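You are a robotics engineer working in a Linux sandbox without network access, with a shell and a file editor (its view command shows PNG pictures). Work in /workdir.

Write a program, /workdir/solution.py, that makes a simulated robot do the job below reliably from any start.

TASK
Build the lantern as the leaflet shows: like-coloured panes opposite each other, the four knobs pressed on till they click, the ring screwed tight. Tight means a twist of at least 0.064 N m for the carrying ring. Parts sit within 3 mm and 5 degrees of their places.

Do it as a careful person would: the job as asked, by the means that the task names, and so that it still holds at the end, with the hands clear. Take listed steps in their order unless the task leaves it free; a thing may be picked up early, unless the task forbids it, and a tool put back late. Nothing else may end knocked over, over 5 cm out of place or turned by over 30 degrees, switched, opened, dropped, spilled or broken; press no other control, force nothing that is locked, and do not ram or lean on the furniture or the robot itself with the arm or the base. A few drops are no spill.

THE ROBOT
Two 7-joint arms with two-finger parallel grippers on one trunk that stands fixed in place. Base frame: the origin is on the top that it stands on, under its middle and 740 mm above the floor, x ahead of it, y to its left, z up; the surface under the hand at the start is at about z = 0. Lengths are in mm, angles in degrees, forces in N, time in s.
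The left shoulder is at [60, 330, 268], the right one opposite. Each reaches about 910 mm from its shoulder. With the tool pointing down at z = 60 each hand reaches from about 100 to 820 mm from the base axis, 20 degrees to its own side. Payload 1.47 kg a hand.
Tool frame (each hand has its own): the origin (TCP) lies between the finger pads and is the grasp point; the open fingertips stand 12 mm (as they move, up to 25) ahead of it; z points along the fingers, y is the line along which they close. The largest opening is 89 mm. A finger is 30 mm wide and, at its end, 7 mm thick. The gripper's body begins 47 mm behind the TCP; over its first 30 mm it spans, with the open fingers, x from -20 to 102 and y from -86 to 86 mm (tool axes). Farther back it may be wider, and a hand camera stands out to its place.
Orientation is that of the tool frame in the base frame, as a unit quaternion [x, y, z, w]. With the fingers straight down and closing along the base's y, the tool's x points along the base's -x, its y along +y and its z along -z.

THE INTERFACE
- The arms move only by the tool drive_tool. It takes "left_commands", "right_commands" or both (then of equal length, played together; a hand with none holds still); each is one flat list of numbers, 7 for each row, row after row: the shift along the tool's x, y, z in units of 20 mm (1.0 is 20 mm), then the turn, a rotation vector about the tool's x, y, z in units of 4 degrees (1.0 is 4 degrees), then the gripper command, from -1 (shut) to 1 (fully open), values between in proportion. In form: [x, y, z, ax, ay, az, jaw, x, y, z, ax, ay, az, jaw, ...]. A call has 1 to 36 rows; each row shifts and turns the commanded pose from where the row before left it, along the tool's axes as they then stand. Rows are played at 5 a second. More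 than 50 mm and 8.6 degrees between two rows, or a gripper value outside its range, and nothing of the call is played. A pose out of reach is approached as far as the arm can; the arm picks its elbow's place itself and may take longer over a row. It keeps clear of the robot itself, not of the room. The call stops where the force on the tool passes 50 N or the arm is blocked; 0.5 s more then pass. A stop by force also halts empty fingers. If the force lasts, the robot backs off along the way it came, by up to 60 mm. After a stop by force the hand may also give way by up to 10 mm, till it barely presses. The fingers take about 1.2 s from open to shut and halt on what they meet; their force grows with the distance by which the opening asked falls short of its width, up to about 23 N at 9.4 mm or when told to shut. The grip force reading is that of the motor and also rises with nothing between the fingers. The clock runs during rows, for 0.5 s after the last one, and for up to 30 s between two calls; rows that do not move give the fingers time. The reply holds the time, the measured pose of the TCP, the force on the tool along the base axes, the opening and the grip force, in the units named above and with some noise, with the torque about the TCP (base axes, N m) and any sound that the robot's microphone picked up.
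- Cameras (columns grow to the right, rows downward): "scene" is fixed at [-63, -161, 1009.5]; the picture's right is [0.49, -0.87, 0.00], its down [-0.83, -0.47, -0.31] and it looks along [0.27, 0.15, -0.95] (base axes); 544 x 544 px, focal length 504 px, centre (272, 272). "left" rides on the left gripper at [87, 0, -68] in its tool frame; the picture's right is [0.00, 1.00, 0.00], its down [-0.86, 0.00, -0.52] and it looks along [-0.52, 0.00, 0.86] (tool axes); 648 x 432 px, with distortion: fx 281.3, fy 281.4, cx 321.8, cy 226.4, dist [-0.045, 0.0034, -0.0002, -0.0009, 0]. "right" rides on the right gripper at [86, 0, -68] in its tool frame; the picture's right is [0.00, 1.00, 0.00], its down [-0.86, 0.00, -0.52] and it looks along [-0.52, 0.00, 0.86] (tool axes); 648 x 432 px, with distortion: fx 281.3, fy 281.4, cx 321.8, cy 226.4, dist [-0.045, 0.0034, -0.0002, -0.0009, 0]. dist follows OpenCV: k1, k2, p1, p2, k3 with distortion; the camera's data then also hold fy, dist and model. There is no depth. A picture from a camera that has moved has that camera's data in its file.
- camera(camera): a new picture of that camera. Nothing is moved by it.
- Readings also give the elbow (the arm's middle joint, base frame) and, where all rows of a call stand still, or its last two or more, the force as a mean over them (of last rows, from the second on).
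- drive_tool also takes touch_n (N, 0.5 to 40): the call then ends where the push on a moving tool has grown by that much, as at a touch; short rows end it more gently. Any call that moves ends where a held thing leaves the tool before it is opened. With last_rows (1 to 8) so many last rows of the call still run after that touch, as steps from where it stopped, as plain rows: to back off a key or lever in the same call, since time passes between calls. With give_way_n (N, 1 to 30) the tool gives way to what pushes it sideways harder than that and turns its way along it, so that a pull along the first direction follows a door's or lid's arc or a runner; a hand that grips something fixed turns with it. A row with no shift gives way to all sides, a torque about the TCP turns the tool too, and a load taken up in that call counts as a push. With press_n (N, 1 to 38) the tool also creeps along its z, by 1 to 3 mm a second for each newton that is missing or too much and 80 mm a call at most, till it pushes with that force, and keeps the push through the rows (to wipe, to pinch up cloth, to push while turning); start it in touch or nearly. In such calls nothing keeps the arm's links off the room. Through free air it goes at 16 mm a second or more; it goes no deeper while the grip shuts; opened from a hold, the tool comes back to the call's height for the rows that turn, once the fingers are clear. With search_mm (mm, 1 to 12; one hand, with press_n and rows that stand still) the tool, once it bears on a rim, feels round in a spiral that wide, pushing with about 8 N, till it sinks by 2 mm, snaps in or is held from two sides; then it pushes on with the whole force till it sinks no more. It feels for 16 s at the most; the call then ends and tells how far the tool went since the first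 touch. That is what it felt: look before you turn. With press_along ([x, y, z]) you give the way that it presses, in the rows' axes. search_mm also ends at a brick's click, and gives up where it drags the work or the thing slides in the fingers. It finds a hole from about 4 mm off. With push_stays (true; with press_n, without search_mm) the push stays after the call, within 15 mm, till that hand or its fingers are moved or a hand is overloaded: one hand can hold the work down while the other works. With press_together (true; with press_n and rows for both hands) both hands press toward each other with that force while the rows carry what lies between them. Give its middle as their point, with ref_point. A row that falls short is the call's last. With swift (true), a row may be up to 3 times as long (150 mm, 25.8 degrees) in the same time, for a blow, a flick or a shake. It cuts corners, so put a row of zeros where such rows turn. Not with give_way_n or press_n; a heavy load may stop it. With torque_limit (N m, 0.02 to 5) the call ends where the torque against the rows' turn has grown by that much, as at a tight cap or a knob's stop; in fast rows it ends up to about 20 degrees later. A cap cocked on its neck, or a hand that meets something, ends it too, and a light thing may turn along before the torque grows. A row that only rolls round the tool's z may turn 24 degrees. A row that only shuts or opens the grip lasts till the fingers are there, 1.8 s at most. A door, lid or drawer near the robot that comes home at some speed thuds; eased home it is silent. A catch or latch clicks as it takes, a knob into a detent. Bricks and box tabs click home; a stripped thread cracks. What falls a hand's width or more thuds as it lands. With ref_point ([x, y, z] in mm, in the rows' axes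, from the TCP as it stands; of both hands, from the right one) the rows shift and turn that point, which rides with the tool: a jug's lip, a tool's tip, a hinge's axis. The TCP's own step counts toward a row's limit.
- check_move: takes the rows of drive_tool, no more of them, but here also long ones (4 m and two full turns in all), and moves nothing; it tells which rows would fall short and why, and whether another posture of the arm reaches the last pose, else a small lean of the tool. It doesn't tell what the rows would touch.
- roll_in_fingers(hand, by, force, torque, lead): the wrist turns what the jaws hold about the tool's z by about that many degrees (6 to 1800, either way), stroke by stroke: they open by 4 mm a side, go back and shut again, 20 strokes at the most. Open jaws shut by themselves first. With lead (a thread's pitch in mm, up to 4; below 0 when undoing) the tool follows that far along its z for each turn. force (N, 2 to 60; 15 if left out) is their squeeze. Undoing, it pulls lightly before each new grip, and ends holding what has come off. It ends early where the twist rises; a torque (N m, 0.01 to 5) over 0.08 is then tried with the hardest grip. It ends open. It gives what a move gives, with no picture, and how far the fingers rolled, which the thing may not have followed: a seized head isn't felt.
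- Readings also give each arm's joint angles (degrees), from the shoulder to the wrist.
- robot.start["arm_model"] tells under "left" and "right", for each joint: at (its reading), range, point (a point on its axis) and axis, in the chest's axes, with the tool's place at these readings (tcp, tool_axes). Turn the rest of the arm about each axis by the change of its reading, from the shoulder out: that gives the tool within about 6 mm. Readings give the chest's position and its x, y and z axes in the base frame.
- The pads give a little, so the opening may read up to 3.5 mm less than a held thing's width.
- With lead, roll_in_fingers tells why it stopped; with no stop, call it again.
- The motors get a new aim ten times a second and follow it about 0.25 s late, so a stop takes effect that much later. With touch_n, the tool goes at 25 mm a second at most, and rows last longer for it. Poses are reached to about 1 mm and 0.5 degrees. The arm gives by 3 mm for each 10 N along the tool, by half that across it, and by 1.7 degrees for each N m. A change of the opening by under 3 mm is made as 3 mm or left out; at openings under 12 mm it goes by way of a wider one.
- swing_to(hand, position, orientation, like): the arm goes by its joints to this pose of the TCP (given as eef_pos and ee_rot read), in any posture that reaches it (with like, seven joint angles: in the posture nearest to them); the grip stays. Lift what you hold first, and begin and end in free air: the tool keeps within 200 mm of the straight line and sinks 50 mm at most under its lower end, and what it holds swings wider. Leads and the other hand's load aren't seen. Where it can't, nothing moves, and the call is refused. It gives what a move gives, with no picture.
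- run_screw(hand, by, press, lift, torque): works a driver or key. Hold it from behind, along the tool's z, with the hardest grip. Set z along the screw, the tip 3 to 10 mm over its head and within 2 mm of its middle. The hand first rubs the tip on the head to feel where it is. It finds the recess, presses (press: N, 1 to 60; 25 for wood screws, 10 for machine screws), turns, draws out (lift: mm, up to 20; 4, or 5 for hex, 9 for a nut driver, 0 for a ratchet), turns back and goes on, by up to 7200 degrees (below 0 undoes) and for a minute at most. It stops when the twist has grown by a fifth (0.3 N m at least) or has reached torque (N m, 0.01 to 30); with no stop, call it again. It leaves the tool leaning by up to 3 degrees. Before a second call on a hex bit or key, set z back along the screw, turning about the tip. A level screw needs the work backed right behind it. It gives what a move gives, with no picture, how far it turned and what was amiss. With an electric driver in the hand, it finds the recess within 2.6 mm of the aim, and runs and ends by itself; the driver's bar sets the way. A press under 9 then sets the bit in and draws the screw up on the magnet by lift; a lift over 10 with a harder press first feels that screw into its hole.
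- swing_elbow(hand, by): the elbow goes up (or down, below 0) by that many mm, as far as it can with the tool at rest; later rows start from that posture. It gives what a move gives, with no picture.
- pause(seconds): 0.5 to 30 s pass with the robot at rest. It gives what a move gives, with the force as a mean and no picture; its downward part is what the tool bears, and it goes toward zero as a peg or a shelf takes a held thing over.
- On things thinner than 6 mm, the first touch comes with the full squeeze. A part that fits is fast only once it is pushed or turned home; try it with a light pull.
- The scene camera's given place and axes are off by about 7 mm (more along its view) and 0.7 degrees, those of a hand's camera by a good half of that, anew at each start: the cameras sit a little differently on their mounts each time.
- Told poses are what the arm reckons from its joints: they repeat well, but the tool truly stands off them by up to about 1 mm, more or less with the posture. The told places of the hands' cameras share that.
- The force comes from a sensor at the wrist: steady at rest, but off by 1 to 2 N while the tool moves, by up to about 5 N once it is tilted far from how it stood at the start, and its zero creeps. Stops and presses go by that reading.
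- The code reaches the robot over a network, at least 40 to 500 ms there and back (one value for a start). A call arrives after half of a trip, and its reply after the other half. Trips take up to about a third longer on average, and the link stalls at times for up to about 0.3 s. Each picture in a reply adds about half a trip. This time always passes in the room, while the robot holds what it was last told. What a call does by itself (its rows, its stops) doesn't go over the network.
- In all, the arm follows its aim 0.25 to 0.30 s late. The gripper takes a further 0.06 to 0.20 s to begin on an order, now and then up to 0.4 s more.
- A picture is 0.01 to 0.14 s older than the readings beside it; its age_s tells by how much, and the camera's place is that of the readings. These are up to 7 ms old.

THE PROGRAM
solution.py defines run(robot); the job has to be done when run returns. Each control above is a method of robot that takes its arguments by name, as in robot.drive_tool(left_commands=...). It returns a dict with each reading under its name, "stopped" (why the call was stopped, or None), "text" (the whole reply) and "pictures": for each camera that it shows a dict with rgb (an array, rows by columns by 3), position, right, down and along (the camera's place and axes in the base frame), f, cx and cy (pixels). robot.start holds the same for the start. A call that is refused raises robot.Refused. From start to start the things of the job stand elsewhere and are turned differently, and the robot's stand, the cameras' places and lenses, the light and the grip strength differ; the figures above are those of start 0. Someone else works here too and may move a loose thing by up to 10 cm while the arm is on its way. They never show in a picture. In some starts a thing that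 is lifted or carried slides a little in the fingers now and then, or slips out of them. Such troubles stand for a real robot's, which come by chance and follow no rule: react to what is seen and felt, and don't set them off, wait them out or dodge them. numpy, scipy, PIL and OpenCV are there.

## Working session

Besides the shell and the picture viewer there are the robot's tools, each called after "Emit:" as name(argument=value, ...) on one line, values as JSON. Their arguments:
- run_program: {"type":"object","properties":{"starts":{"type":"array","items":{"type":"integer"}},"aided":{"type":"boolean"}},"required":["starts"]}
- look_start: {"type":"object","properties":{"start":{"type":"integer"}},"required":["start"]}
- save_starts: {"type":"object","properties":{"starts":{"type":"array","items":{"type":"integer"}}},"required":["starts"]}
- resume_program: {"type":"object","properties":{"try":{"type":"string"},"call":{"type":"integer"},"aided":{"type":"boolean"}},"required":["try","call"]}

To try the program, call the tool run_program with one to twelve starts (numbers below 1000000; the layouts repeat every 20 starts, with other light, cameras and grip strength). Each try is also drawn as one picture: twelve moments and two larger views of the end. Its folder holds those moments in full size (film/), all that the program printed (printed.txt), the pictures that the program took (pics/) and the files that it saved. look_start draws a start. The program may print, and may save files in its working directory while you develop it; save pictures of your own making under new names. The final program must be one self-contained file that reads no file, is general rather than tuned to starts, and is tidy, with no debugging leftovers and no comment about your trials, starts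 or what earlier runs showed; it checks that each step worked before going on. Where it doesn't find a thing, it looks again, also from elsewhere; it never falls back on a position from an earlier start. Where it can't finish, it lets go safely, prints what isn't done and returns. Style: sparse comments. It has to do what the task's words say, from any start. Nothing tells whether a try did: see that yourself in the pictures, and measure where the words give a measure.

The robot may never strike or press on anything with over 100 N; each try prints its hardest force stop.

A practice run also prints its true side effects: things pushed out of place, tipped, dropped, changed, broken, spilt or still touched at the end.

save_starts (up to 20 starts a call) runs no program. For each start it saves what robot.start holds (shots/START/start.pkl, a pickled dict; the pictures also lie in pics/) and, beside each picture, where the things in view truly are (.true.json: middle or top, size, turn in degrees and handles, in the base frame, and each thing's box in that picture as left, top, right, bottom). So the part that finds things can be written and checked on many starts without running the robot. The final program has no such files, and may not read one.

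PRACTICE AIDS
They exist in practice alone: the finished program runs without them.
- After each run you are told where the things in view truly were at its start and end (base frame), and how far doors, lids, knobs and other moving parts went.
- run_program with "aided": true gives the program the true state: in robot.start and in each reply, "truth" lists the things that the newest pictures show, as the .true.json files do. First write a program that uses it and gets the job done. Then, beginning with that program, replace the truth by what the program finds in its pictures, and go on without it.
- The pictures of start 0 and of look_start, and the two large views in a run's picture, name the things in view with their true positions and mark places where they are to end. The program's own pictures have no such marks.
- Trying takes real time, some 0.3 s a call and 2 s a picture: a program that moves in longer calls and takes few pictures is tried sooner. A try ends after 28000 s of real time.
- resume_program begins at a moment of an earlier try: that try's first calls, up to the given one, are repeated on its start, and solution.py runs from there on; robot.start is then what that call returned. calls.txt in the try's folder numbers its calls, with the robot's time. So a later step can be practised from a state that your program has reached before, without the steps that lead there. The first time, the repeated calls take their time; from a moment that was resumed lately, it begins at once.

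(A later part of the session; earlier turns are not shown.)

```bash
cd /workdir; cat src/p5* src/p6* 
```

```text
# ---------------------------------------------------------------- the table and what stands on it

FELT = 12
FELT_EDGES = rectangle((-114, 114), (-354, 354), FELT, 8)
POST_HOLES = [shift(70, 170 + 50 * i, 16) for i in range(4)]
PANE_SLOTS = [shift(40, -163 - 50 * i, 16.3) for i in range(4)]
ROOF_REST = shift(-50, 250, 20)
PEGS = [(85, -85)] + [(-63, -150 - 50 * i) for i in range(4)]
LEAFLET_LEAN = turn(y=28.7)
LEAFLET_EDGES = placed(LEAFLET_LEAN, np.vstack(
    [line((0, -210, 1), (0, 210, 1), 8)] + [line((0, y, 1), (0, y, 200), 8) for y in (-210, 210)]))
COUNTS = {BURNER: 1, KNOB: 4, RING: 1}
WORK_AREA = (40, 680), (-620, 680)


def from_above(views, material, z, step, boxes=()):
    """A material's map on one level: the mean over the pictures that show each place."""
    x, y = (np.arange(*limits, step) for limits in WORK_AREA)
    points = grid(x, y, [z]).reshape(len(x), len(y), 3)
    total, count = 0, 0
    for view in views:
        pixels = view.project(points)
        shown = view.inside(pixels) & (view.sample(view.maps['dark'], pixels) < 0.5)
        total = total + shown * view.sample(view.maps[material], pixels)
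        count = count + shown
    values = total / np.maximum(count, 1)
    for box in boxes:
        values[box.distance(points) < 0] = -1
    return values.astype(np.float32), points


def best_match(values, points, shape, radius, yaws):
    """The flat pose at which the weights shape(x, y) agree best with the map, and how well, up to 1."""
    step = points[1, 0, 0] - points[0, 0, 0]
    side = np.arange(-(radius // step), radius // step + 1) * step
    best = -np.inf, None
    for yaw in yaws:
        weights = shape(*moved(turn(z=-yaw), grid(side, side, [0])).T[:2]).reshape(len(side), -1).astype(np.float32)
        match = cv2.filter2D(values, -1, weights / np.abs(weights).sum(), borderType=cv2.BORDER_CONSTANT)
        at = np.unravel_index(np.argmax(match), match.shape)
        if match[at] > best[0]:
            best = match[at], flat(*points[at][:2], 0, yaw)
    return best[1], best[0]


def framed(half_x, half_y, band):
    def shape(x, y):
        out = np.maximum(np.abs(x) - half_x, np.abs(y) - half_y)
        return (out < 0) * 1.0 - (out >= 0) * (out < band)
    return shape


def find_tray(views):
    pose, match = best_match(*from_above(views, 'felt', FELT, 4), framed(114, 354, 20), 400, range(-16, 17))
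    pose, matched = fit_pose(views, FELT_EDGES, pose, [6, 6, 0.01, 0.01, 0.01, 1], (4, 3, 2, 2))
    if match < 0.2 or matched < 0.08:
        raise Failed('the tray is not seen')
    return pose


def find_leaflet(views):
    def front(x, y):
        return (np.abs(y) < 210) * (np.abs(x) < 14) * np.sign(x) - (np.abs(np.abs(y) - 220) < 10) * (np.abs(x - 5) < 5)

    pose, match = best_match(*from_above(views, 'white', 0, 3), front, 240, range(-24, 25))
    if match < 0.3:
        return None
    return fit_pose(views, LEAFLET_EDGES, pose, [5, 15, 0.01, 0.01, 0.01, 2], (10, 6, 4, 2))[0]


def four_holes(view, place):
    """The flat pose near a place at which one picture shows dark holes at the four corners, and how clearly."""
    side = span(-100, 100, 1)
    points = (grid(side, side, [0]) + place).reshape(len(side), len(side), 3)
    pixels = view.project(points)
    light = np.log(view.sample(view.image, pixels)[..., 1] + 4)
    holes = cv2.morphologyEx(light, cv2.MORPH_BLACKHAT, np.ones((15, 15), np.uint8)).clip(0, 0.5) * view.inside(pixels)
    holes = cv2.GaussianBlur(holes.astype(np.float32), (0, 0), 2.5)
    best = 0, np.eye(4)
    for yaw in np.arange(0, 90, 1.5):
        corners = np.round(moved(turn(z=yaw), [(43 * i, 43 * j, 0) for i, j in CORNERS])).astype(int)
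        match = np.sort([holes[65 + x:136 + x, 65 + y:136 + y] for x, y, _ in corners], 0)[:3].mean(0)
        x, y = np.unravel_index(np.argmax(match), match.shape)
        if match[x, y] > best[0]:
            best = match[x, y], flat(*points[65 + x, 65 + y], yaw)
    return best[1], best[0]


def fit_plate(views, place, edges, height):
    """Fits the plinth's or the roof's top plate, which may lie tilted over the tray's edge."""
    fits = []
    for view in views:
        pose, clarity = four_holes(view, place)
        if clarity > 0.08:
            ray = (pose[:3, 3] - view.origin) / (view.origin[2] - place[2])
            for drop in (0, 6, 12, 18):
                start = raised(shift(*ray * drop) @ pose, -height)
                start = fit_pose([view], edges, start, [4, 4, 3, 5, 5, 2], (4, 3, 2))[0]
                fits.append(fit_pose(views, edges, start, [3, 3, 4, 3, 3, 2], (4, 3, 2, 2)))
    return max(fits, key=lambda fit: fit[1], default=(None, 0))


class Scene:
    """What is known of the table: the tray, the leaflet and every part."""

    def __init__(self, bases):
        self.tray = self.leaflet = None
        self.parts = []
        self.stand = [cylinder(np.eye(4), 62, 0, 230), cylinder(shift(-20), 60, 0, 1100)]
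        self.bases = [cylinder(shift(*base[:2]), 72, 0, 335) for base in bases]

    def of(self, kind, *states):
        return [part for part in self.parts if part.kind is kind and (not states or part.state in states)]

    def small_parts(self):
        return [part for kind in SMALL for part in self.of(kind, 'loose')]

    def standing(self, without=()):
        return [part for part in self.parts if part.state not in ('held', 'lost') and part not in without]

    def backdrop(self):
        return [] if self.leaflet is None else [Box(self.leaflet @ LEAFLET_LEAN, (0, 150), (-210, 210), (0, 302))]

    def furniture(self):
        boxes = self.stand + self.bases + self.backdrop()
        if self.tray is not None:
            boxes += [Box(self.tray, (-5, 85), (-335, -141), (0, 32)), Box(self.tray, (55, 85), (149, 346), (0, 32))]
            boxes += [Box(self.tray, (-100, 0), (y - 5, y + 5), (0, 20)) for y in (225, 275)]
            boxes += [cylinder(self.tray @ shift(*peg), 2.5, 0, 24) for peg in PEGS]
        return boxes

    def ground(self):
        tray = [] if self.tray is None else [Box(self.tray, (-120, 120), (-360, 360), (-20, FELT))]
        return tray + [block(np.eye(4), 2000, -500, 0)]

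    def things(self, without=()):
        return self.furniture() + [box for part in self.standing(without) for box in part.boxes()]

    def obstacles(self, without=(), hand=None):
        shoulders = [cylinder(shift(*hand.base[:2] * (1, -1)), 100, 195, 340)] if hand else []
        return self.ground() + self.things(without) + shoulders

    def in_arms_way(self, hand):
        own = min(self.bases, key=lambda box: box.distance(hand.base))
        return [box for box in self.obstacles(hand=hand) if box is not own]

    def later(self, kind, site):
        """The scene as it will be when a small part's turn has come and the lantern stands at a site."""
        later = copy(self)
        if kind is BURNER:
            later.parts = self.standing(self.of(PLINTH)) + [Part(PLINTH, site)]
        else:
            later.parts = self.of(KNOB, 'loose') + self.of(RING, 'loose') + [Part(LANTERN, site)]
        return later

    def height(self):
        return max([140] + [moved(part.pose, part.kind.points)[:, 2].max() for part in self.standing()])

    def from_edge(self, place):
        """How far a place lies outside the tray's edge; below 0 on the tray."""
        x, y, _ = np.abs(moved(inverse(self.tray), place))
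        return max(x - 120, y - 360)

    def level(self, place):
        return FELT if self.from_edge(place) < 0 else 0

    def stock_racks(self):
        for kind, places in ((POST, POST_HOLES), (PANE, PANE_SLOTS), (ROOF, [ROOF_REST])):
            self.parts += [Part(kind, self.tray @ place, state='racked') for place in places]

    def find_plate(self, views, kind):
        """The pose of the plinth or the roof, or None."""
        edges, height = (PLINTH_EDGES, PLINTH_HEIGHT) if kind is PLINTH else (ROOF_EDGES, 3)
        others = [block(part.pose, 75, -100, 100) for part in self.standing(self.of(kind)) if part.kind in (PLINTH, ROOF)]
        values, points = from_above(views, 'brass', FELT + height, 2, others + self.furniture() * (kind is PLINTH))
        pose, match = best_match(values, points, framed(57, 57, 24), 116, range(0, 90, 6))
        place = pose[:3, 3] + UP * (FELT + height + 8 * (kind is ROOF))
        pose, matched = fit_plate(self.best_views(views, place, self.of(kind))[:3], place, edges, height)
        log(kind.name, match, matched, pose is not None and ps(pose))  #D
        return pose if match > 0.3 and matched > 0.3 else None

    def best_views(self, views, place, without=()):
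        """The pictures that show a place, those from the most nearly above and most freely first."""
        around, boxes = np.vstack([circle(10, 4, 6), circle(22, 4, 6)]) + place, self.things(without)
        seen = [(view.shows(around, boxes).mean(), view) for view in views]
        rank = [(length(view.origin - place) / share ** 2, view) for share, view in seen if share > 0.4]
        return [view for _, view in sorted(rank, key=lambda entry: entry[0])]

    def evidence(self, view, without=()):
        """Maps of where a picture shows loose brass or copper; 0 where a known thing is in the way."""
        known = self.bases + self.backdrop() + [box for part in self.standing(without) for box in part.boxes()]
        shown = ~view.hidden(known, 2.5) & ~view.hidden(view.fingers(), 0)
        border = view.hidden([Box(self.tray, (x, x), (-357, 357), (11, 11)) for x in (-117, 117)]
                             + [Box(self.tray, (-117, 117), (y, y), (11, 11)) for y in (-357, 357)], 3.5)
        brass = np.where(border, ramp(view.maps['gold'], 0.6, 1.0) - 0.4, view.maps['brass'])
        return {'brass': brass * shown, 'copper': view.maps['copper'] * shown}

    def find_small(self, views, without=()):
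        """The small parts in the pictures that are not yet known, the clearest first."""
        maps = {view: self.evidence(view, without) for view in views}
        found = []
        for material in ('copper', 'brass'):
            tried = []
            for place in spots({view: maps[view][material] for view in views}):
                pair = self.best_views(views, place, without)[:2]
                if (not pair or any(length(place - other) < 12 for other in tried)
                        or any(box.distance(place) < 5 for part in found for box in part.boxes())):
                    continue
                tried.append(place)
                best = None
                for kind in (KNOB, RING) if material == 'brass' else (BURNER,):
                    patches = [Patch(view, kind, place, maps[view][material], 12 + kind.half.max()) for view in pair]
                    part = self.identify(patches, place)
                    if part is not None and (best is None or part.score > 1.3 * best.score):
                        best = part
                found += [best] if best else []
        return distinct(found)

    def take_stock(self, views):
        """Gives the small parts that are lost or not yet known the places where the pictures show them."""
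        found = self.find_small(views)
        for kind, count in COUNTS.items():
            self.parts += [Part(kind, None, state='lost') for _ in range(count - len(self.of(kind)))]
            for part, seen in zip(self.of(kind, 'lost'), [part for part in found if part.kind is kind]):
                part.pose, part.leaning, part.state = seen.pose, seen.leaning, 'loose'
                tlog(views, part)  #D

    def tell_colours(self, views):
        """Marks the two redder panes as red."""
        def redness(pane):
            points, boxes = moved(pane.pose, grid(span(-26, 26, 3), [0], span(30, 82, 3))), self.things([pane])
            values = [view.sample(view.maps['red'], view.project(points))[0][view.shows(points, boxes)] for view in views
                      if abs(moved(inverse(pane.pose), view.origin)[1]) > 60]
            if not sum(map(len, values)):
                raise Failed('a pane is not seen')
            log('  redness', np.mean(np.concatenate(values)))  #D
            return np.mean(np.concatenate(values))

        for pane in sorted(self.of(PANE), key=redness)[2:]:
            pane.red = True

    def identify(self, patches, place):
        """The part as the patches show it, or None."""
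        kind = patches[0].kind
        near_edge = abs(self.from_edge(place)) < 14 + 2 * kind.half.max()
        levels = (0, FELT) if near_edge else (self.level(place),)
        fits = [refine(patches, guess.pose, False) for level in levels for guess in guesses(patches[0], place, level, False)[:2]]
        part = max(fits, key=lambda fit: fit.score)
        if min(patch.fill(part.pose) for patch in patches) < 0.15 * (not near_edge):
            return None
        floor = self.level(part.middle)
        sunk = abs(moved(part.pose, kind.points)[:, 2].min() - floor) > 3
        starts = [part] + guesses(patches[0], place, 0 if near_edge else floor, True)[:3]
        free = max((refine(patches, start.pose, True) for start in starts), key=lambda fit: fit.score)
        flat_score = part.score  #D
        if len(patches) > 1 and (sunk or free.score > 1.1 * part.score):
            part, part.leaning = free, True
        fill, contrast = np.mean([(patch.fill(part.pose), patch.contrast(part.pose)) for patch in patches], 0)
        log('  ident', kind.name, part.middle, ps(part.pose)[-20:], 'lean', part.leaning, '%.0f/%.0f fill %.2f con %.2f' % (flat_score, free.score, fill, contrast))  #D
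        filled = fill > (0.2 if kind is BURNER else 0.5)
        return part if filled and contrast > 0.8 and -4 < part.middle[2] - floor < 45 else None


def spots(maps):
    """Places where the pictures agree that the material lies on the table or the tray, the strongest first."""
    x, y = (np.arange(*limits, 2) for limits in WORK_AREA)
    best = np.full((len(x), len(y)), -1.0)
    heights = np.zeros(best.shape)
    for z in (8, 20, 30):
        points = grid(x, y, [z]).reshape(len(x), len(y), 3)
        total, count = 0, 0.3
        for view, values in maps.items():
            pixels = view.project(points)
            weight = view.inside(pixels) * (view.origin[2] / length(points - view.origin)) ** 6
            seen = view.sample(values, pixels)
            total, count = total + weight * seen, count + weight * np.abs(seen)
        blobs = cv2.GaussianBlur(total / count, (0, 0), 2)
        heights[blobs > best] = z
        best = np.maximum(best, blobs)
    found = []
    while best.max() > 0.1 and len(found) < 40:
        i, j = np.unravel_index(np.argmax(best), best.shape)
        found.append(np.array([x[i], y[j], heights[i, j]]))
        cv2.circle(best, (int(j), int(i)), 7, -1, -1)
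    return found


def distinct(parts):
    """The best of each group of sightings that overlap."""
    kept = []
    for part in sorted(parts, key=lambda part: -part.score):
        if all(min(box.distance(part.middle) for box in other.boxes()) > 4 for other in kept):
            kept.append(part)
    return kept


# ---------------------------------------------------------------- grasps

Grasp = namedtuple('Grasp', 'tool held width opening cost')

# A standing part: how far down its axis the fingertips go, its width there and the opening to come with.
UPRIGHT = {PLINTH: (38.8, 42, 58), BURNER: (16, 42, 56), POST: (75, 14, 32), PANE: (66, 3, 22), ROOF: (42, 24, 44),
           KNOB: (7.5, 16, 28), RING: (23, 6, 26)}
# A lying part: the place on its axis to hold it by, its offset in the fingers and how far they reach past it.
# The first hold leaves the part's foot free, so that it can be fitted.
LYING = {BURNER: [(25, 0, 9)], KNOB: [(13, -7, 5.8)], RING: [(30, 0, 4.2), (6, 10, 5.5)]}


def upright_grasps(part):
    tip, width, opening = UPRIGHT[part.kind]
    held = turn(x=180) @ shift(z=-tip - fingertip(width))
    return [Grasp(part.pose @ turn(z=yaw) @ inverse(held), held, width, opening, 0) for yaw in range(0, 360, part.kind.period)]


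def grasp_from_above(part, place, offset, depth, skew, lean, cant, slack, cost):
    frame = flat(*moved(part.pose, (0, 0, place)), heading(part.pose[:3, 2]) + 180 + skew)
    frame = frame @ turn(y=lean) @ turn(x=cant) @ DOWN @ shift(-offset)
    x, y, z = moved(inverse(frame) @ part.pose, part.kind.points).T
    y = y[(np.abs(x) < 16) & (z < depth + 3)]
    width = np.ptp(y)
    tool = frame @ shift(0, y.min() + width / 2, depth - fingertip(width))
    return Grasp(tool, inverse(tool) @ part.pose, width, width + slack, cost)


def fitting_grasps(part):
    """Grasps in which the part can go straight to its seat, the best first."""
    if part.upright:
        yield from upright_grasps(part)
    elif part.kind is BURNER:
        for cost, (lean, cant) in enumerate(product((-30, -15, -42, 0), (0, -12, 12))):
            yield grasp_from_above(part, *LYING[BURNER][0], 0, lean, cant, 14, cost)
    elif not part.leaning and abs(tilt(part.pose) - part.kind.lying[0]) < 10:
        for slack in (11, 6):
            yield grasp_from_above(part, *LYING[part.kind][0], 0, 0, 0, slack, 11 - slack)


@lru_cache(None)
def variations():
    """Ways of coming at a part, each with its cost, the plainest first."""
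    skews = {0: 0, 22: 3.5, 45: 10, 68: 12, 90: 9, 112: 12, 135: 10, 158: 3.5}
    ways = product(skews, (0, 180), (0, 14, -14, 28, -28, 42, -42), (0, 14, -14), (0, 7, -7, 11, -11), (0, 2, 3.5), (11, 6))
    return sorted((skews[skew] + abs(lean) / 7 + abs(cant) / 4 + offset ** 2 / 40 + less * 1.5 + (11 - slack) * 0.6,
                   skew - half_turn, lean, cant, offset, less, slack) for skew, half_turn, lean, cant, offset, less, slack in ways)


def any_grasps(part):
    """Grasps that will do for laying the part down elsewhere, the best first."""
    if part.upright:
        yield from upright_grasps(part)
    for cost, skew, lean, cant, offset, less, slack in variations():
        for place, shifted, depth in LYING[part.kind]:
            by_socket = part.kind is RING and shifted
            aside = offset / 3 + shifted * np.cos(np.radians(skew)) if by_socket else offset
            grasp = grasp_from_above(part, place, aside, depth - less, skew, lean, cant, slack, cost)
            if grasp.width < 26 if by_socket else not (part.kind is RING and part.leaning and abs(skew) != 90):
                yield grasp


# ---------------------------------------------------------------- routes

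Route = namedtuple('Route', 'hand top near goal joints cost grasp', defaults=[None])


def cloud_of(opening, kind=None, held=None):
    """The gripper's points in the tool frame, with those of its load."""
    points, room = gripper_cloud(round(opening))
    if kind is None:
        return points, room
    return np.vstack([points, moved(held, kind.cloud)]), np.r_[room, np.zeros(len(kind.cloud))]


def room_along(poses, cloud, boxes, least=-np.inf):
    room = 40
    for pose in poses:
        room = clearance(moved(pose, cloud[0]), cloud[1], boxes, room)
        if room < least:
            break
    return room


def follow(hand, joints, poses, boxes):
    """The posture in which the arm ends when it follows the poses from a posture, or None."""
    for pose in poses:
        reached = hand.arm.solve(pose, joints, 12)
        if not len(reached) or np.abs(reached[0] - joints).max() > 40:
            return None
        joints = reached[0]
        if clearance(hand.arm.spine(joints)[1], np.full(10, 45), boxes) < 0:
            return None
    return joints


def plan_route(scene, hand, goal, opening, back, load=(), without=(), slanted=False, least=0.8):
    """The way down from flying height to a pose by way of a pose near it, or None.

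    load is (kind, pose in the tool frame); it is kept clear from the near pose up.
    """
    boxes = scene.obstacles(without, hand)
    bare, loaded = cloud_of(opening), cloud_of(opening, *load)
    room = room_along([goal], bare, boxes)
    postures = hand.postures(goal) if room >= least else []
    axis = -goal[:3, 2]
    ways = [(UP, UP)] + [(axis, UP), (axis, axis)] * bool(slanted and 0.5 < axis[2] < 0.99)
    for first, second in ways if postures else ():
        near = shift(*first * back) @ goal
        rise = max(10, scene.height() + 40 - moved(near, loaded[0])[:, 2].min())
        top = shift(*second * rise / second[2]) @ near
        if (room_along(along(goal, near, 12), bare, boxes, least) < least
                or room_along(along(near, top, 25), loaded, boxes, 3) < 3 or room_along([top], loaded, boxes) < 12
                or first is axis and room_along(along(goal, near, 12)[1:], loaded, boxes, 0) < 0):
            continue
        for posture in postures[:3]:
            joints = follow(hand, posture, along(goal, near, 60) + along(near, top, 60)[1:], scene.in_arms_way(hand))
            if joints is not None:
                cost = hand.arm.strain(posture)[0] + hand.effort(joints) + 2 * max(0, 2 - room)
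                return Route(hand, top, near, goal, joints, cost)
    return None


def easiest(routes, batch=6, shunned=()):
    """The routes that exist, sorted by their cost a few at a time; those like a shunned one come last."""
    def fresh(route):
        alike = sum(apart(route.goal, other.goal) < 12 and length(rotation_between(route.goal, other.goal)) < 18
                    for other in shunned)
        if alike:
            stale.append(route._replace(cost=route.cost + 10 * alike))
        return not alike

    stale, routes = [], filter(fresh, filter(None, routes))
    while some := list(islice(routes, batch)):
        yield from sorted(some, key=lambda route: route.cost)
    yield from sorted(stale, key=lambda route: route.cost)


def pick_routes(scene, hands, part, grasps, least=0.8):
    boxes = scene.obstacles([part])
    back = {POST: 64, PANE: 55, ROOF: 55}.get(part.kind, 50)
    for grasp in grasps:
        if grasp.opening < 88 and all(room_along([grasp.tool], cloud_of(opening), boxes) >= least
                                      for opening in (grasp.width, grasp.opening)):
            for hand in hands:
                route = plan_route(scene, hand, grasp.tool, grasp.opening, back, (part.kind, grasp.held), [part],
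                                   part.kind in SMALL, least)
                if route:
                    yield route._replace(cost=route.cost + grasp.cost, grasp=grasp)


# How a part goes into its seat: how far above it the two first meet, from how far above the seat is looked at,
# how far short the part may stop, the push that tells a touch and the opening that lets go.
Fit = namedtuple('Fit', 'entry hover slack touch release')
FITS = {BURNER: Fit(6, 40, 3.5, 5, 58), POST: Fit(16, 48, 7, 7, 32), PANE: Fit(94, 128, 30, 6, 22),
        ROOF: Fit(14, 110, 6, 7, 44), KNOB: Fit(10, 34, 3.5, 5, 28), RING: Fit(10, 34, 3.5, 5, 48)}


def seat_routes(scene, hand, kind, held, seat):
    for yaw in range(0, 360, kind.period if kind in (POST, PANE, ROOF) else 15):
        yield plan_route(scene, hand, seat @ turn(z=yaw) @ inverse(held), FITS[kind].release, FITS[kind].hover, (kind, held))


def press_routes(scene, hands, knob):
    """Routes that bring shut fingers onto a knob's tip: their side if the tool is level already, else their end."""
    tip = moved(knob.pose, UP * 26)
    ways = [(hand, hand.aim, (-15, 0, fingertip(0) - 12)) for hand in hands if hand.aim[2, 0] > 0.98]
    ways += [(hand, turn(z=yaw) @ DOWN, (0, 3.5, fingertip(0))) for yaw in range(0, 360, 45) for hand in hands]
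    for hand, tool, contact in ways:
        goal = shift(*(tip - moved(tool, contact))) @ tool
        route = plan_route(scene, hand, goal, 0, 16, without=[knob])
        yield route and route._replace(grasp=Grasp(goal, inverse(goal) @ knob.pose, 0, 0, 0))


def vantages(scene, hands, place, distance, load=()):
    """Routes to poses from which a camera looks at a place."""
    for farther, lean in ((0, 8), (30, 20), (70, 31), (130, 20), (200, 31)):
        for yaw, hand in product(range(0, 360, 45), hands):
            tool = flat(*place, yaw) @ turn(y=lean) @ DOWN
            tool = tool @ shift(*-moved(CAMERA, (0, 0, distance + farther)))
            eye = moved(tool, CAMERA[:3, 3])
            if not any(box.hides(eye, place + UP * 8 - eye, 0, 0.85) for box in scene.things()):
                route = plan_route(scene, hand, tool, 89, 0, least=10)
                yield route and route._replace(cost=route.cost + farther / 10)


def rest_routes(scene, later, takers, hand, opening):
    """Routes that lay a hand's load down where each of the takers could later pick it up for fitting."""
    kind, pose = hand.part.kind, hand.pose @ hand.held
    slope, height = (0, kind.half[2]) if hand.part.upright else kind.lying
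    places = grid(span(170, 510, 20), span(-420, 420, 20), [25])
    free = np.min([box.distance(places) for box in scene.things() + later.things()], 0)
    costs = np.minimum(free, 110) / -40 + length(places - hand.pose[:3, 3]) / 400 + np.abs(places[:, 1]) / 300
    costs += [1.5 * (scene.level(place) == 0) + 99 * (abs(scene.from_edge(place)) < 32) for place in places]
    points, room = cloud_of(opening, kind, hand.held)
    costs += 99 * (free < 42)
    while costs.min() < 50:
        place = places[np.argmin(costs)]
        costs[length(places - place) < 35] = 99
        for direction in range(0, 360, 45):
            laid = Part(kind, kind.pose((*place[:2], scene.level(place) + height), direction, slope))
            if not all(any(pick_routes(later, [taker], laid, islice(fitting_grasps(laid), 4), 1.1)) for taker in takers):
                continue
            for share in (1, 0.6, 0):
                tool = turn(z=direction) @ turn(y=share * (slope - tilt(pose))) @ turn(z=-heading(pose[:3, 2])) @ hand.pose
                tool[:3, 3] += laid.middle - moved(tool @ hand.held, kind.middle)
                tool = raised(tool, scene.level(place) + 1 - (moved(tool, points)[:, 2] - room).min())
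                if moved(tool @ hand.held, kind.points)[:, 2].min() < scene.level(place) + 7:
                    route = plan_route(scene, hand, tool, opening, 45, (kind, hand.held))
                    yield route and route._replace(cost=route.cost + 5 * (1 - share))
```

```bash
cd /workdir; cat src/p7* src/p8* 
```

```text
# ---------------------------------------------------------------- moving the hands

# Where to feel for a seat: across the fingers and along their closing line.
PROBES = [(0, 0)] + [point[:2] for radius, count in ((2.3, 6), (4.4, 10))
                     for point in sorted(circle(radius, 0, count), key=lambda point: abs(point[1]))]


class Crew:
    """Moves the two hands about the scene, one at a time."""

    def __init__(self, robot):
        self.hands = [Hand(robot, 'left'), Hand(robot, 'right')]
        self.scene = Scene([hand.base for hand in self.hands])
        self.route, self.sweeps = None, 0
        SCENE[0] = self.scene  #D

    def loaded(self):
        return next((hand for hand in self.hands if hand.part), None)

    def cloud(self, hand):
        return cloud_of(max(0, hand.opening), *((hand.part.kind, hand.held) if hand.part else ()))

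    def move(self, hand, pose, **options):
        hand.go(pose, **options)
        if hand.stopped:
            raise Failed(f'the {hand.name} hand was stopped ({hand.stopped})')

    def leave(self, hand):
        """Goes back up the way that the hand came."""
        while hand.way_out:
            self.move(hand, hand.way_out[0], step=40)
            hand.way_out.pop(0)

    def swing(self, hand, joints, pose=None, halvings=2):
        pose = hand.arm.forward(joints)[0][0] if pose is None else pose
        if hand.swing(pose, joints):
            return True
        return (halvings > 0 and not hand.stopped and self.swing(hand, (hand.joints + joints) / 2, None, halvings - 1)
                and self.swing(hand, joints, pose, halvings - 1))

    def fly(self, hand, pose, joints):
        """Swings to a pose at flying height, by way of higher postures if need be."""
        self.leave(hand)
        boxes, cloud = self.scene.obstacles(hand=hand), self.cloud(hand)
        high = hand.postures(flat(340, 230 * hand.side, 440, 135 * hand.side) @ DOWN)[0]
        lifted = [np.r_[high[:4], wrist[4:]] for wrist in (hand.joints, (hand.joints + joints) / 2, joints)]
        least = min(10, room_along(hand.arm.forward([hand.joints, joints])[0], cloud, boxes) - 1)
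        for stops in ([], lifted[1:2], [high], lifted[::2], [lifted[0], high, lifted[2]]):
            legs = zip([hand.joints, *stops], [*stops, joints])
            path = np.vstack([np.linspace(a, b, int(np.abs(a - b).max() / 4) + 2) for a, b in legs])
            if room_along(hand.arm.forward(path)[0], cloud, boxes, least) >= least:
                return all(self.swing(hand, stop) for stop in stops) and self.swing(hand, joints, pose)
        log('   no flight', hand.joints, joints)  #D
        return False

    def park(self, hand):
        if not hand.parked:
            pose = flat(250, 540 * hand.side, 400, 60 * hand.side) @ DOWN
            hand.parked = any(self.fly(hand, pose, joints) for joints in hand.postures(pose)[:3])
            if not hand.parked:
                raise Failed(f'the {hand.name} hand cannot get out of the way')

    def cuts_across(self, route):
        """Whether the hand can go straight on to the route's near pose."""
        hand = route.hand
        return (hand.way_out and length(rotation_between(hand.aim, route.near)) < 100 and apart(hand.aim, route.near) < 330
                and room_along(along(hand.aim, route.near, 15), self.cloud(hand), self.scene.obstacles(hand=hand), 6) >= 6
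                and follow(hand, hand.joints, along(hand.aim, route.near, 60) + [route.goal],
                           self.scene.in_arms_way(hand)) is not None
                and hand.can_go(route.near, route.goal, route.near, route.top))

    def approach(self, routes):
        """Takes a hand to the near pose of the first of the routes that works."""
        for route in islice(routes, 12):
            hand, self.route = route.hand, route
            log(' route', hand.name, 'cost %.1f' % route.cost, ps(route.goal), route.joints.round())  #D
            self.park(next(other for other in self.hands if other is not hand))
            hand.parked = False
            direct = self.cuts_across(route)
            if direct:
                self.move(hand, route.near, step=40, wait=1)
            elif not (self.fly(hand, route.top, route.joints) and hand.can_go(route.near, route.goal)):
                continue
            hand.way_out = [route.top]
            if hand.part is None:
                hand.open(route.grasp.opening if route.grasp else 89)
            if not direct:
                self.move(hand, route.near, wait=1)
            if apart(hand.pose, route.near) < 4:
                return route
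        raise Failed('no hand can get there')

    def views_of(self, place, count, distance=175, hands=None):
        """Pictures of a place from different sides."""
        def sight(eye):
            return (eye - place) / length(eye - place)

        routes = list(islice(filter(None, vantages(self.scene, hands or self.hands, place, distance)), 14))
        views = []
        while len(views) < count and (routes or not views):
            routes.sort(key=lambda route: route.cost + route.hand.effort(route.joints))
            views.append(self.approach(routes).hand.look('view'))
            routes = [route for route in routes if sight(moved(route.goal, CAMERA[:3, 3])) @ sight(views[-1].origin) < 0.9]
        return views

    def sweep(self):
        """Pictures of the whole table from straight above, from other places than the last times."""
        dx, dy = ((0, 0), (-60, -70), (70, 60), (-60, 60), (70, -70))[self.sweeps % 5]
        self.sweeps += 1
        views = []
        for hand in sorted(self.hands, key=lambda hand: hand.parked):
            for x, y in ((250, 80), (250, 250), (250, 420), (410, 420), (410, 250), (410, 80)):
                tool = flat(x + dx, (y + dy) * hand.side, self.scene.height() + 180, 90 * hand.side) @ turn(y=31) @ DOWN
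                route = plan_route(self.scene, hand, tool @ shift(*-CAMERA[:3, 3]), 89, 0, least=5)
                if route:
                    with suppress(Failed):
                        views.append(self.approach([route]).hand.look('sweep'))
        if not views:
            raise Failed('no hand can look over the table')
        return views

    def ease(self, hand, rest):
        """Backs off until the force on the tool is as it was at rest."""
        hand.aim = hand.pose
        for _ in range(4):
            if length(hand.force - rest) > 2:
                hand.go(shift(*(hand.force - rest) * (0.2, 0.2, 0.42)) @ hand.aim, step=3, wait=1)
                hand.aim = hand.pose

    def press(self, hand, force, rest):
        """Presses straight down for a moment."""
        hand.drive(hand.still(8), press_n=force, press_along=(-UP @ hand.pose[:3, :3]).tolist())
        self.ease(hand, rest)

    def lower(self, hand, goal, fit):
        """Lowers the load into its seat; where it meets a rim, it lifts the load and tries beside it."""
        rest, edge = hand.force, np.inf
        for across, aside in PROBES:
            seat = shift(*(np.cross(UP, goal[:3, 1]) * across + goal[:3, 1] * aside)) @ goal
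            hand.go(raised(seat, fit.entry + 4 if edge == np.inf else edge + 4), step=5, touch_n=fit.touch)
            if not hand.stopped:
                hand.go(raised(seat, fit.entry - 6), step=2, touch_n=fit.touch)
            if not hand.stopped:
                hand.go(raised(seat, -8), step=3.5, touch_n=fit.touch)
            short = hand.pose[2, 3] - goal[2, 3]
            log('  probe %.1f %.1f short by %.1f' % (across, aside, short), hand.force - rest)  #D
            if 2 < short < fit.entry - 2.5:
                self.press(hand, 11, rest)
                short = hand.pose[2, 3] - goal[2, 3]
                log('  pressed, short by %.1f' % short)  #D
            if -fit.slack - 2 < short < min(fit.slack, edge - fit.entry / 3):
                return
            edge = max(short, min(edge - 1, fit.entry))
            self.move(hand, raised(hand.aim, edge + 4 - short), step=4)
            if not -fit.slack < short < fit.entry + max(fit.slack, 8):
                break
        raise Failed(f'the {hand.part.kind.name} does not go into its seat')

    def let_go(self, hand, opening, state):
        hand.part.pose, hand.part.state = hand.pose @ hand.held, state
        hand.part = None
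        hand.grip(opening)
        self.move(hand, between(hand.aim, hand.way_out[0], min(1, 25 / max(1, apart(hand.aim, hand.way_out[0])))), step=8)
        self.move(hand, hand.way_out[0], wait=1)
        hand.way_out.pop(0)


# ---------------------------------------------------------------- finding things

EDGES = {PLINTH: PLINTH_EDGES, POST: POST_EDGES, ROOF: ROOF_EDGES}
TOP_EDGES = {PLINTH: PLINTH_EDGES, POST: POST_TOP_EDGES, PANE: PANE_TOP_EDGES, ROOF: ROOF_EDGES}
# How far a part may be off in the fingers: the reach of the search and the spread of the fit.
PLAY = {POST: ((0, 0, 18), (0.1, 0.1, 5, 0.02, 0.02, 0.1)), ROOF: ((3, 0, 8), (1.5, 0.5, 3, 1, 2, 3))}
LEANS = [(0, 0), (9, 0), (-9, 0), (0, 9), (0, -9)]


class Scout(Crew):
    """Finds the parts with the hands' cameras and keeps track of them."""

    def __init__(self, robot):
        super().__init__(robot)
        self.plinth, self.surveyed = None, False

    def survey(self):
        scene = self.scene
        for hand in self.hands:
            self.leave(hand)
            hand.open(89)
            views = [hand.look('fingers')]
            hand.grip(35)
            matched = calibrate_on_fingers(hand.lens, views + [hand.look('fingers')])
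            log('fingers', matched, hand.lens.fix)  #D
        views = self.sweep()
        scene.parts = []
        scene.tray, scene.leaflet = find_tray(views), find_leaflet(views)
        scene.stock_racks()
        pose = scene.find_plate(views, PLINTH)
        if pose is None:
            raise Failed('the plinth is not seen')
        self.plinth = Part(PLINTH, pose)
        scene.parts.append(self.plinth)
        for hand in sorted(self.hands, key=lambda hand: hand.parked):
            views += self.calibrate(hand)
        scene.parts = [self.plinth]
        scene.tray = find_tray([view.place() for view in views])
        scene.stock_racks()
        scene.tell_colours(views)
        scene.take_stock(views)
        self.surveyed = True
        log('tray', ps(scene.tray), 'leaflet', scene.leaflet is not None and ps(scene.leaflet))  #D

    def calibrate(self, hand):
        before = hand.lens.fix
        for distance in (190, 215, 240):
            views = self.views_of(moved(self.plinth.pose, UP * PLINTH_HEIGHT), 3, distance, [hand])
            pose = self.scene.find_plate(views, PLINTH)
            if pose is not None:
                self.plinth.pose = pose
                pose, matched = calibrate_on_plinth(hand.lens, views, pose)
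                log('calibrated', hand.name, matched, hand.lens.fix, ps(pose))  #D
                if matched > 0.5:
                    self.plinth.pose = pose
                    return views
            hand.lens.fix = before
        raise Failed(f'the {hand.name} camera does not show the plinth well')

    def search(self, part):
        """Looks for a lost part: around where it was, then everywhere."""
        for place in [None] if part.sought or part.pose is None else [np.r_[part.middle[:2], 20], None]:
            part.sought = True
            views = self.sweep() if place is None else self.views_of(place, 3, 290)
            if part.kind in (PLINTH, ROOF):
                pose = self.scene.find_plate(views, part.kind)
                if pose is not None:
                    part.pose, part.state = pose, 'loose'
            else:
                self.scene.take_stock(views)
            if part.state != 'lost':
                return

    def inspect(self, part):
        """Finds from two close pictures how a small part lies."""
        place = part.middle
        views = self.views_of(place, 2)
        patches = [Patch(view, part.kind, place, self.scene.evidence(view, [part])[part.kind.material]) for view in views]
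        found = self.scene.identify(patches, place)
        if found is None:
            part.lose(part.pose)
            raise Failed(f'the {part.kind.name} is no longer where it was')
        part.pose, part.leaning, part.inspected = found.pose, found.leaning, True
        tlog(views[-1], part)  #D

    def sight(self, view, part, pose):
        """Where a picture shows a part that is expected at a pose; None if it is not there."""
        if part.kind is BURNER and part.upright:
            pose, matched = seek_bowl(view, pose, (5, 5, 0), [(0, 0)])
        elif part.kind in SMALL:
            patch = Patch(view, part.kind, moved(pose, part.kind.middle), self.scene.evidence(view, [part])[part.kind.material], 8)
            pose = refine([patch], pose, False).pose
            log('  sight', part.kind.name, ps(pose), 'fill %.2f con %.2f' % (patch.fill(pose), patch.contrast(pose)))  #D
            return pose if patch.fill(pose) > (0.2 if part.kind is BURNER else 0.45) and patch.contrast(pose) > 0.8 else None
        else:
            boxes = self.scene.things([part] * (part.kind is POST))
            pose, matched = seek_pose(view, EDGES[part.kind], pose, (5, 5, 0), [2.5, 2.5, 0.9, 0.1, 0.1, 1], boxes)
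        log('  sight', part.kind.name, ps(pose), 'matched %.2f' % matched)  #D
        return pose if matched > 0.35 else None

    def sight_load(self, hand, view):
        """Corrects how the load sits in the fingers, where the picture shows it clearly."""
        kind, pose = hand.part.kind, view.tool @ hand.held
        if kind is BURNER:
            pose, quality = seek_bowl(view, pose, (3, 3, 4), LEANS)
        elif kind in SMALL:
            mirrored = view.maps['dark'].clip(0) * (view.maps['felt'] < 0) * 1.3 - 1
            values = np.maximum(view.maps[kind.material], mirrored) * ~view.hidden(view.fingers(), 0)
            patch, pivot = Patch(view, kind, moved(pose, kind.middle), values), shift(z=20)

            def posed(step):
                return view.tool @ pivot @ nudged(np.eye(4), [step[0], step[3], step[1], 0, 3 * step[2], 0]) @ inverse(pivot) @ hand.held

            pose = fit_outline([patch], posed, 4, np.array([0.15, 1.5, 0.8, 6])).pose
            quality = patch.fill(pose)
        else:
            pose, quality = seek_pose(view, EDGES[kind], pose, *PLAY[kind], Part(kind, pose).boxes() if kind is ROOF else ())
        log('  load', kind.name, (inverse(view.tool) @ pose - hand.held)[:3, 3], rotation_between(hand.held, inverse(view.tool) @ pose), 'q %.2f' % quality)  #D
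        if quality > 0.38:
            hand.held = inverse(view.tool) @ pose
        tlog(view, Part(kind, view.tool @ hand.held, state='held'))  #D

    def sight_lantern(self, hand, view):
        """Corrects the place of the lantern from the topmost parts that a picture shows of it."""
        built = self.scene.of(ROOF, 'fitted') or [self.plinth] + self.scene.of(POST, 'fitted')
        frame = self.plinth.pose
        edges = np.vstack([placed(inverse(frame) @ part.pose, TOP_EDGES[part.kind]) for part in built])
        boxes = self.scene.things() + (Part(hand.part.kind, view.tool @ hand.held).boxes() if hand.part else [])
        fits = []
        for reach, yaw in ((5, 0), (25, 0), (25, 4), (25, -4), (25, 8), (25, -8)):
            if not any(matched > 0.4 for _, matched in fits):
                fits.append(seek_pose(view, edges, frame @ turn(z=yaw), (reach, reach, 0), [2.5, 2.5, 0.9, 0.1, 0.1, 1], boxes))
        pose, matched = fits[-1] if fits[-1][1] > 0.4 else fits[0]
        log('  lantern', (pose - frame)[:3, 3], '%.1f matched %.2f' % (rotation_between(frame, pose)[2], matched), len(fits))  #D
        if matched < 0.25:
            raise Failed('the lantern is not seen where it stood')
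        change = flat(*pose[:2, 3], FELT, heading(pose[:3, 0])) @ inverse(frame)
        for part in self.scene.parts:
            if part.state == 'fitted':
                part.pose = change @ part.pose

    def confirm(self, hand, part):
        """Checks that a part sits where it was put, from elsewhere too if the first picture doesn't show it."""
        for views in (lambda: [hand.look('done_' + part.kind.name)],
                      lambda: self.views_of(moved(part.pose, 2 * part.kind.middle), 2, 150, [hand])):
            for view in views():
                tlog(view, part)  #D
                if part.kind is BURNER:
                    pose, matched = seek_bowl(view, part.pose, (5, 5, 0), LEANS)
                else:
                    pose, matched = seek_pose(view, TOP_EDGES[part.kind], part.pose, (3, 3, 0), [1.5, 1.5, 0.9, 0.1, 0.1, 1],
                                              self.scene.things())
                log('  verify', (pose - part.pose)[:3, 3], 'tilt %.1f matched %.2f' % (tilt(pose), matched))  #D
                if matched > 0.35:
                    if part.kind is BURNER and (tilt(pose) > 5 or apart(pose, part.pose) > 3.5):
                        part.pose, part.state, part.inspected = pose, 'loose', True
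                        raise Failed('the burner sits askew')
                    return
        part.lose(part.pose)
        raise Failed(f'the {part.kind.name} is not in its seat')


# ---------------------------------------------------------------- picking up and laying down

class Porter(Scout):
    """Takes parts up and puts them down."""

    def __init__(self, robot):
        super().__init__(robot)
        self.site, self.shunned = None, []

    def routes_to(self, part, grasps, batch=6, keep=None):
        """Routes for picking a part up; the more attempts have failed, the tighter they may be."""
        least = max(-1.0, 0.8 - 0.4 * max(0, len(self.shunned) - 1))
        return easiest(filter(keep, pick_routes(self.scene, self.hands, part, grasps, least)), batch, self.shunned)

    def reach(self, route, part):
        """Brings the open fingers from the route's near pose around a part."""
        hand, goal = route.hand, part.pose @ inverse(route.grasp.held)
        goal[2, 3] = route.goal[2, 3]
        near = shift(*(route.near - route.goal)[:3, 3]) @ goal
        if room_along(along(goal, near, 12), cloud_of(route.grasp.opening), self.scene.obstacles([part])) < -1.2:
            raise Failed(f'the {part.kind.name} needs another grasp')
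        self.move(hand, near)
        hand.way_out.insert(0, near)
        self.move(hand, between(near, goal, 0.35), step=15)
        hand.go(goal, step=4, touch_n=5)
        if apart(hand.pose, goal) > 3:
            part.inspected = False
            raise Failed(f'the fingers meet something on the way to the {part.kind.name}')
        if hand.stopped:
            hand.go(between(hand.aim, near, 0.02))
        return goal

    def grab(self, part, routes, bound_for):
        """Shuts a hand on a part, where it is seen just before."""
        route = self.approach(routes)
        hand, grasp = route.hand, route.grasp
        part.pose = grasp.tool @ grasp.held
        if part.kind is not PANE:
            view = hand.look('grab_' + part.kind.name)
            pose = self.sight(view, part, part.pose)
            if pose is None and not (part.kind is POST and part.state == 'racked'):
                part.lose(part.pose)
                raise Failed(f'the {part.kind.name} is no longer where it was')
            part.pose = part.pose if pose is None else pose
            tlog(view, part)  #D
        goal = self.reach(route, part)
        hand.grip(0)
        hand.drive(hand.still(1))
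        if not max(1.5, grasp.width - 5 if bound_for else 4) < hand.opening < grasp.width + 4:
            part.inspected = False
            if hand.opening < 1.5 and part.kind not in SMALL:
                part.lose(part.pose)
            hand.grip(grasp.opening)
            raise Failed(f'the fingers missed the {part.kind.name}')
        hand.part, hand.bound_for, part.state = part, bound_for, 'held'
        hand.held = inverse(hand.aim) @ goal @ grasp.held
        hand.held[1, 3] = grasp.held[1, 3]
        return hand

    def pick(self, part, routes, bound_for=None):
        hand = self.grab(part, routes, bound_for)
        self.move(hand, between(hand.aim, hand.way_out[0], 0.4), step=5)
        self.move(hand, hand.way_out[0], step=15, wait=1)
        hand.way_out.pop(0)
        if bound_for and part.kind in (KNOB, RING):
            self.sight_load(hand, hand.look('held_' + part.kind.name))

    def pick_anyhow(self, part):
        """Picks a small part up so that it can be laid down elsewhere; False if no hand can take it."""
        if not any(self.routes_to(part, any_grasps(part), 1)):
            return False
        if not part.inspected:
            self.inspect(part)
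        self.pick(part, self.routes_to(part, any_grasps(part), 4))
        return True

    def lay_down(self, hand, takers):
        """Lays a small part on a free place where the takers, or else any hand, can pick it up for fitting."""
        part, opening = hand.part, hand.opening + 14
        later = self.scene.later(part.kind, self.site)
        routes = (easiest(rest_routes(self.scene, later, hands, hand, opening), 3, self.shunned) for hands in (takers, [hand]))
        route = self.approach(chain.from_iterable(routes))
        hand.way_out.insert(0, route.near)
        self.move(hand, raised(route.goal, 22), step=15)
        hand.go(raised(route.goal, -2), step=2.5, touch_n=3)
        part.inspected, part.leaning, part.handy = False, False, True
        self.let_go(hand, opening, 'loose')

    def put_back(self, hand):
        """Returns a post, a pane or the roof to its rack."""
        part = hand.part
        route = self.approach(easiest(seat_routes(self.scene, hand, part.kind, hand.held, part.home), 4, self.shunned))
        hand.way_out.insert(0, route.near)
        self.lower(hand, route.goal, FITS[POST])
        self.let_go(hand, FITS[part.kind].release, 'racked')
```

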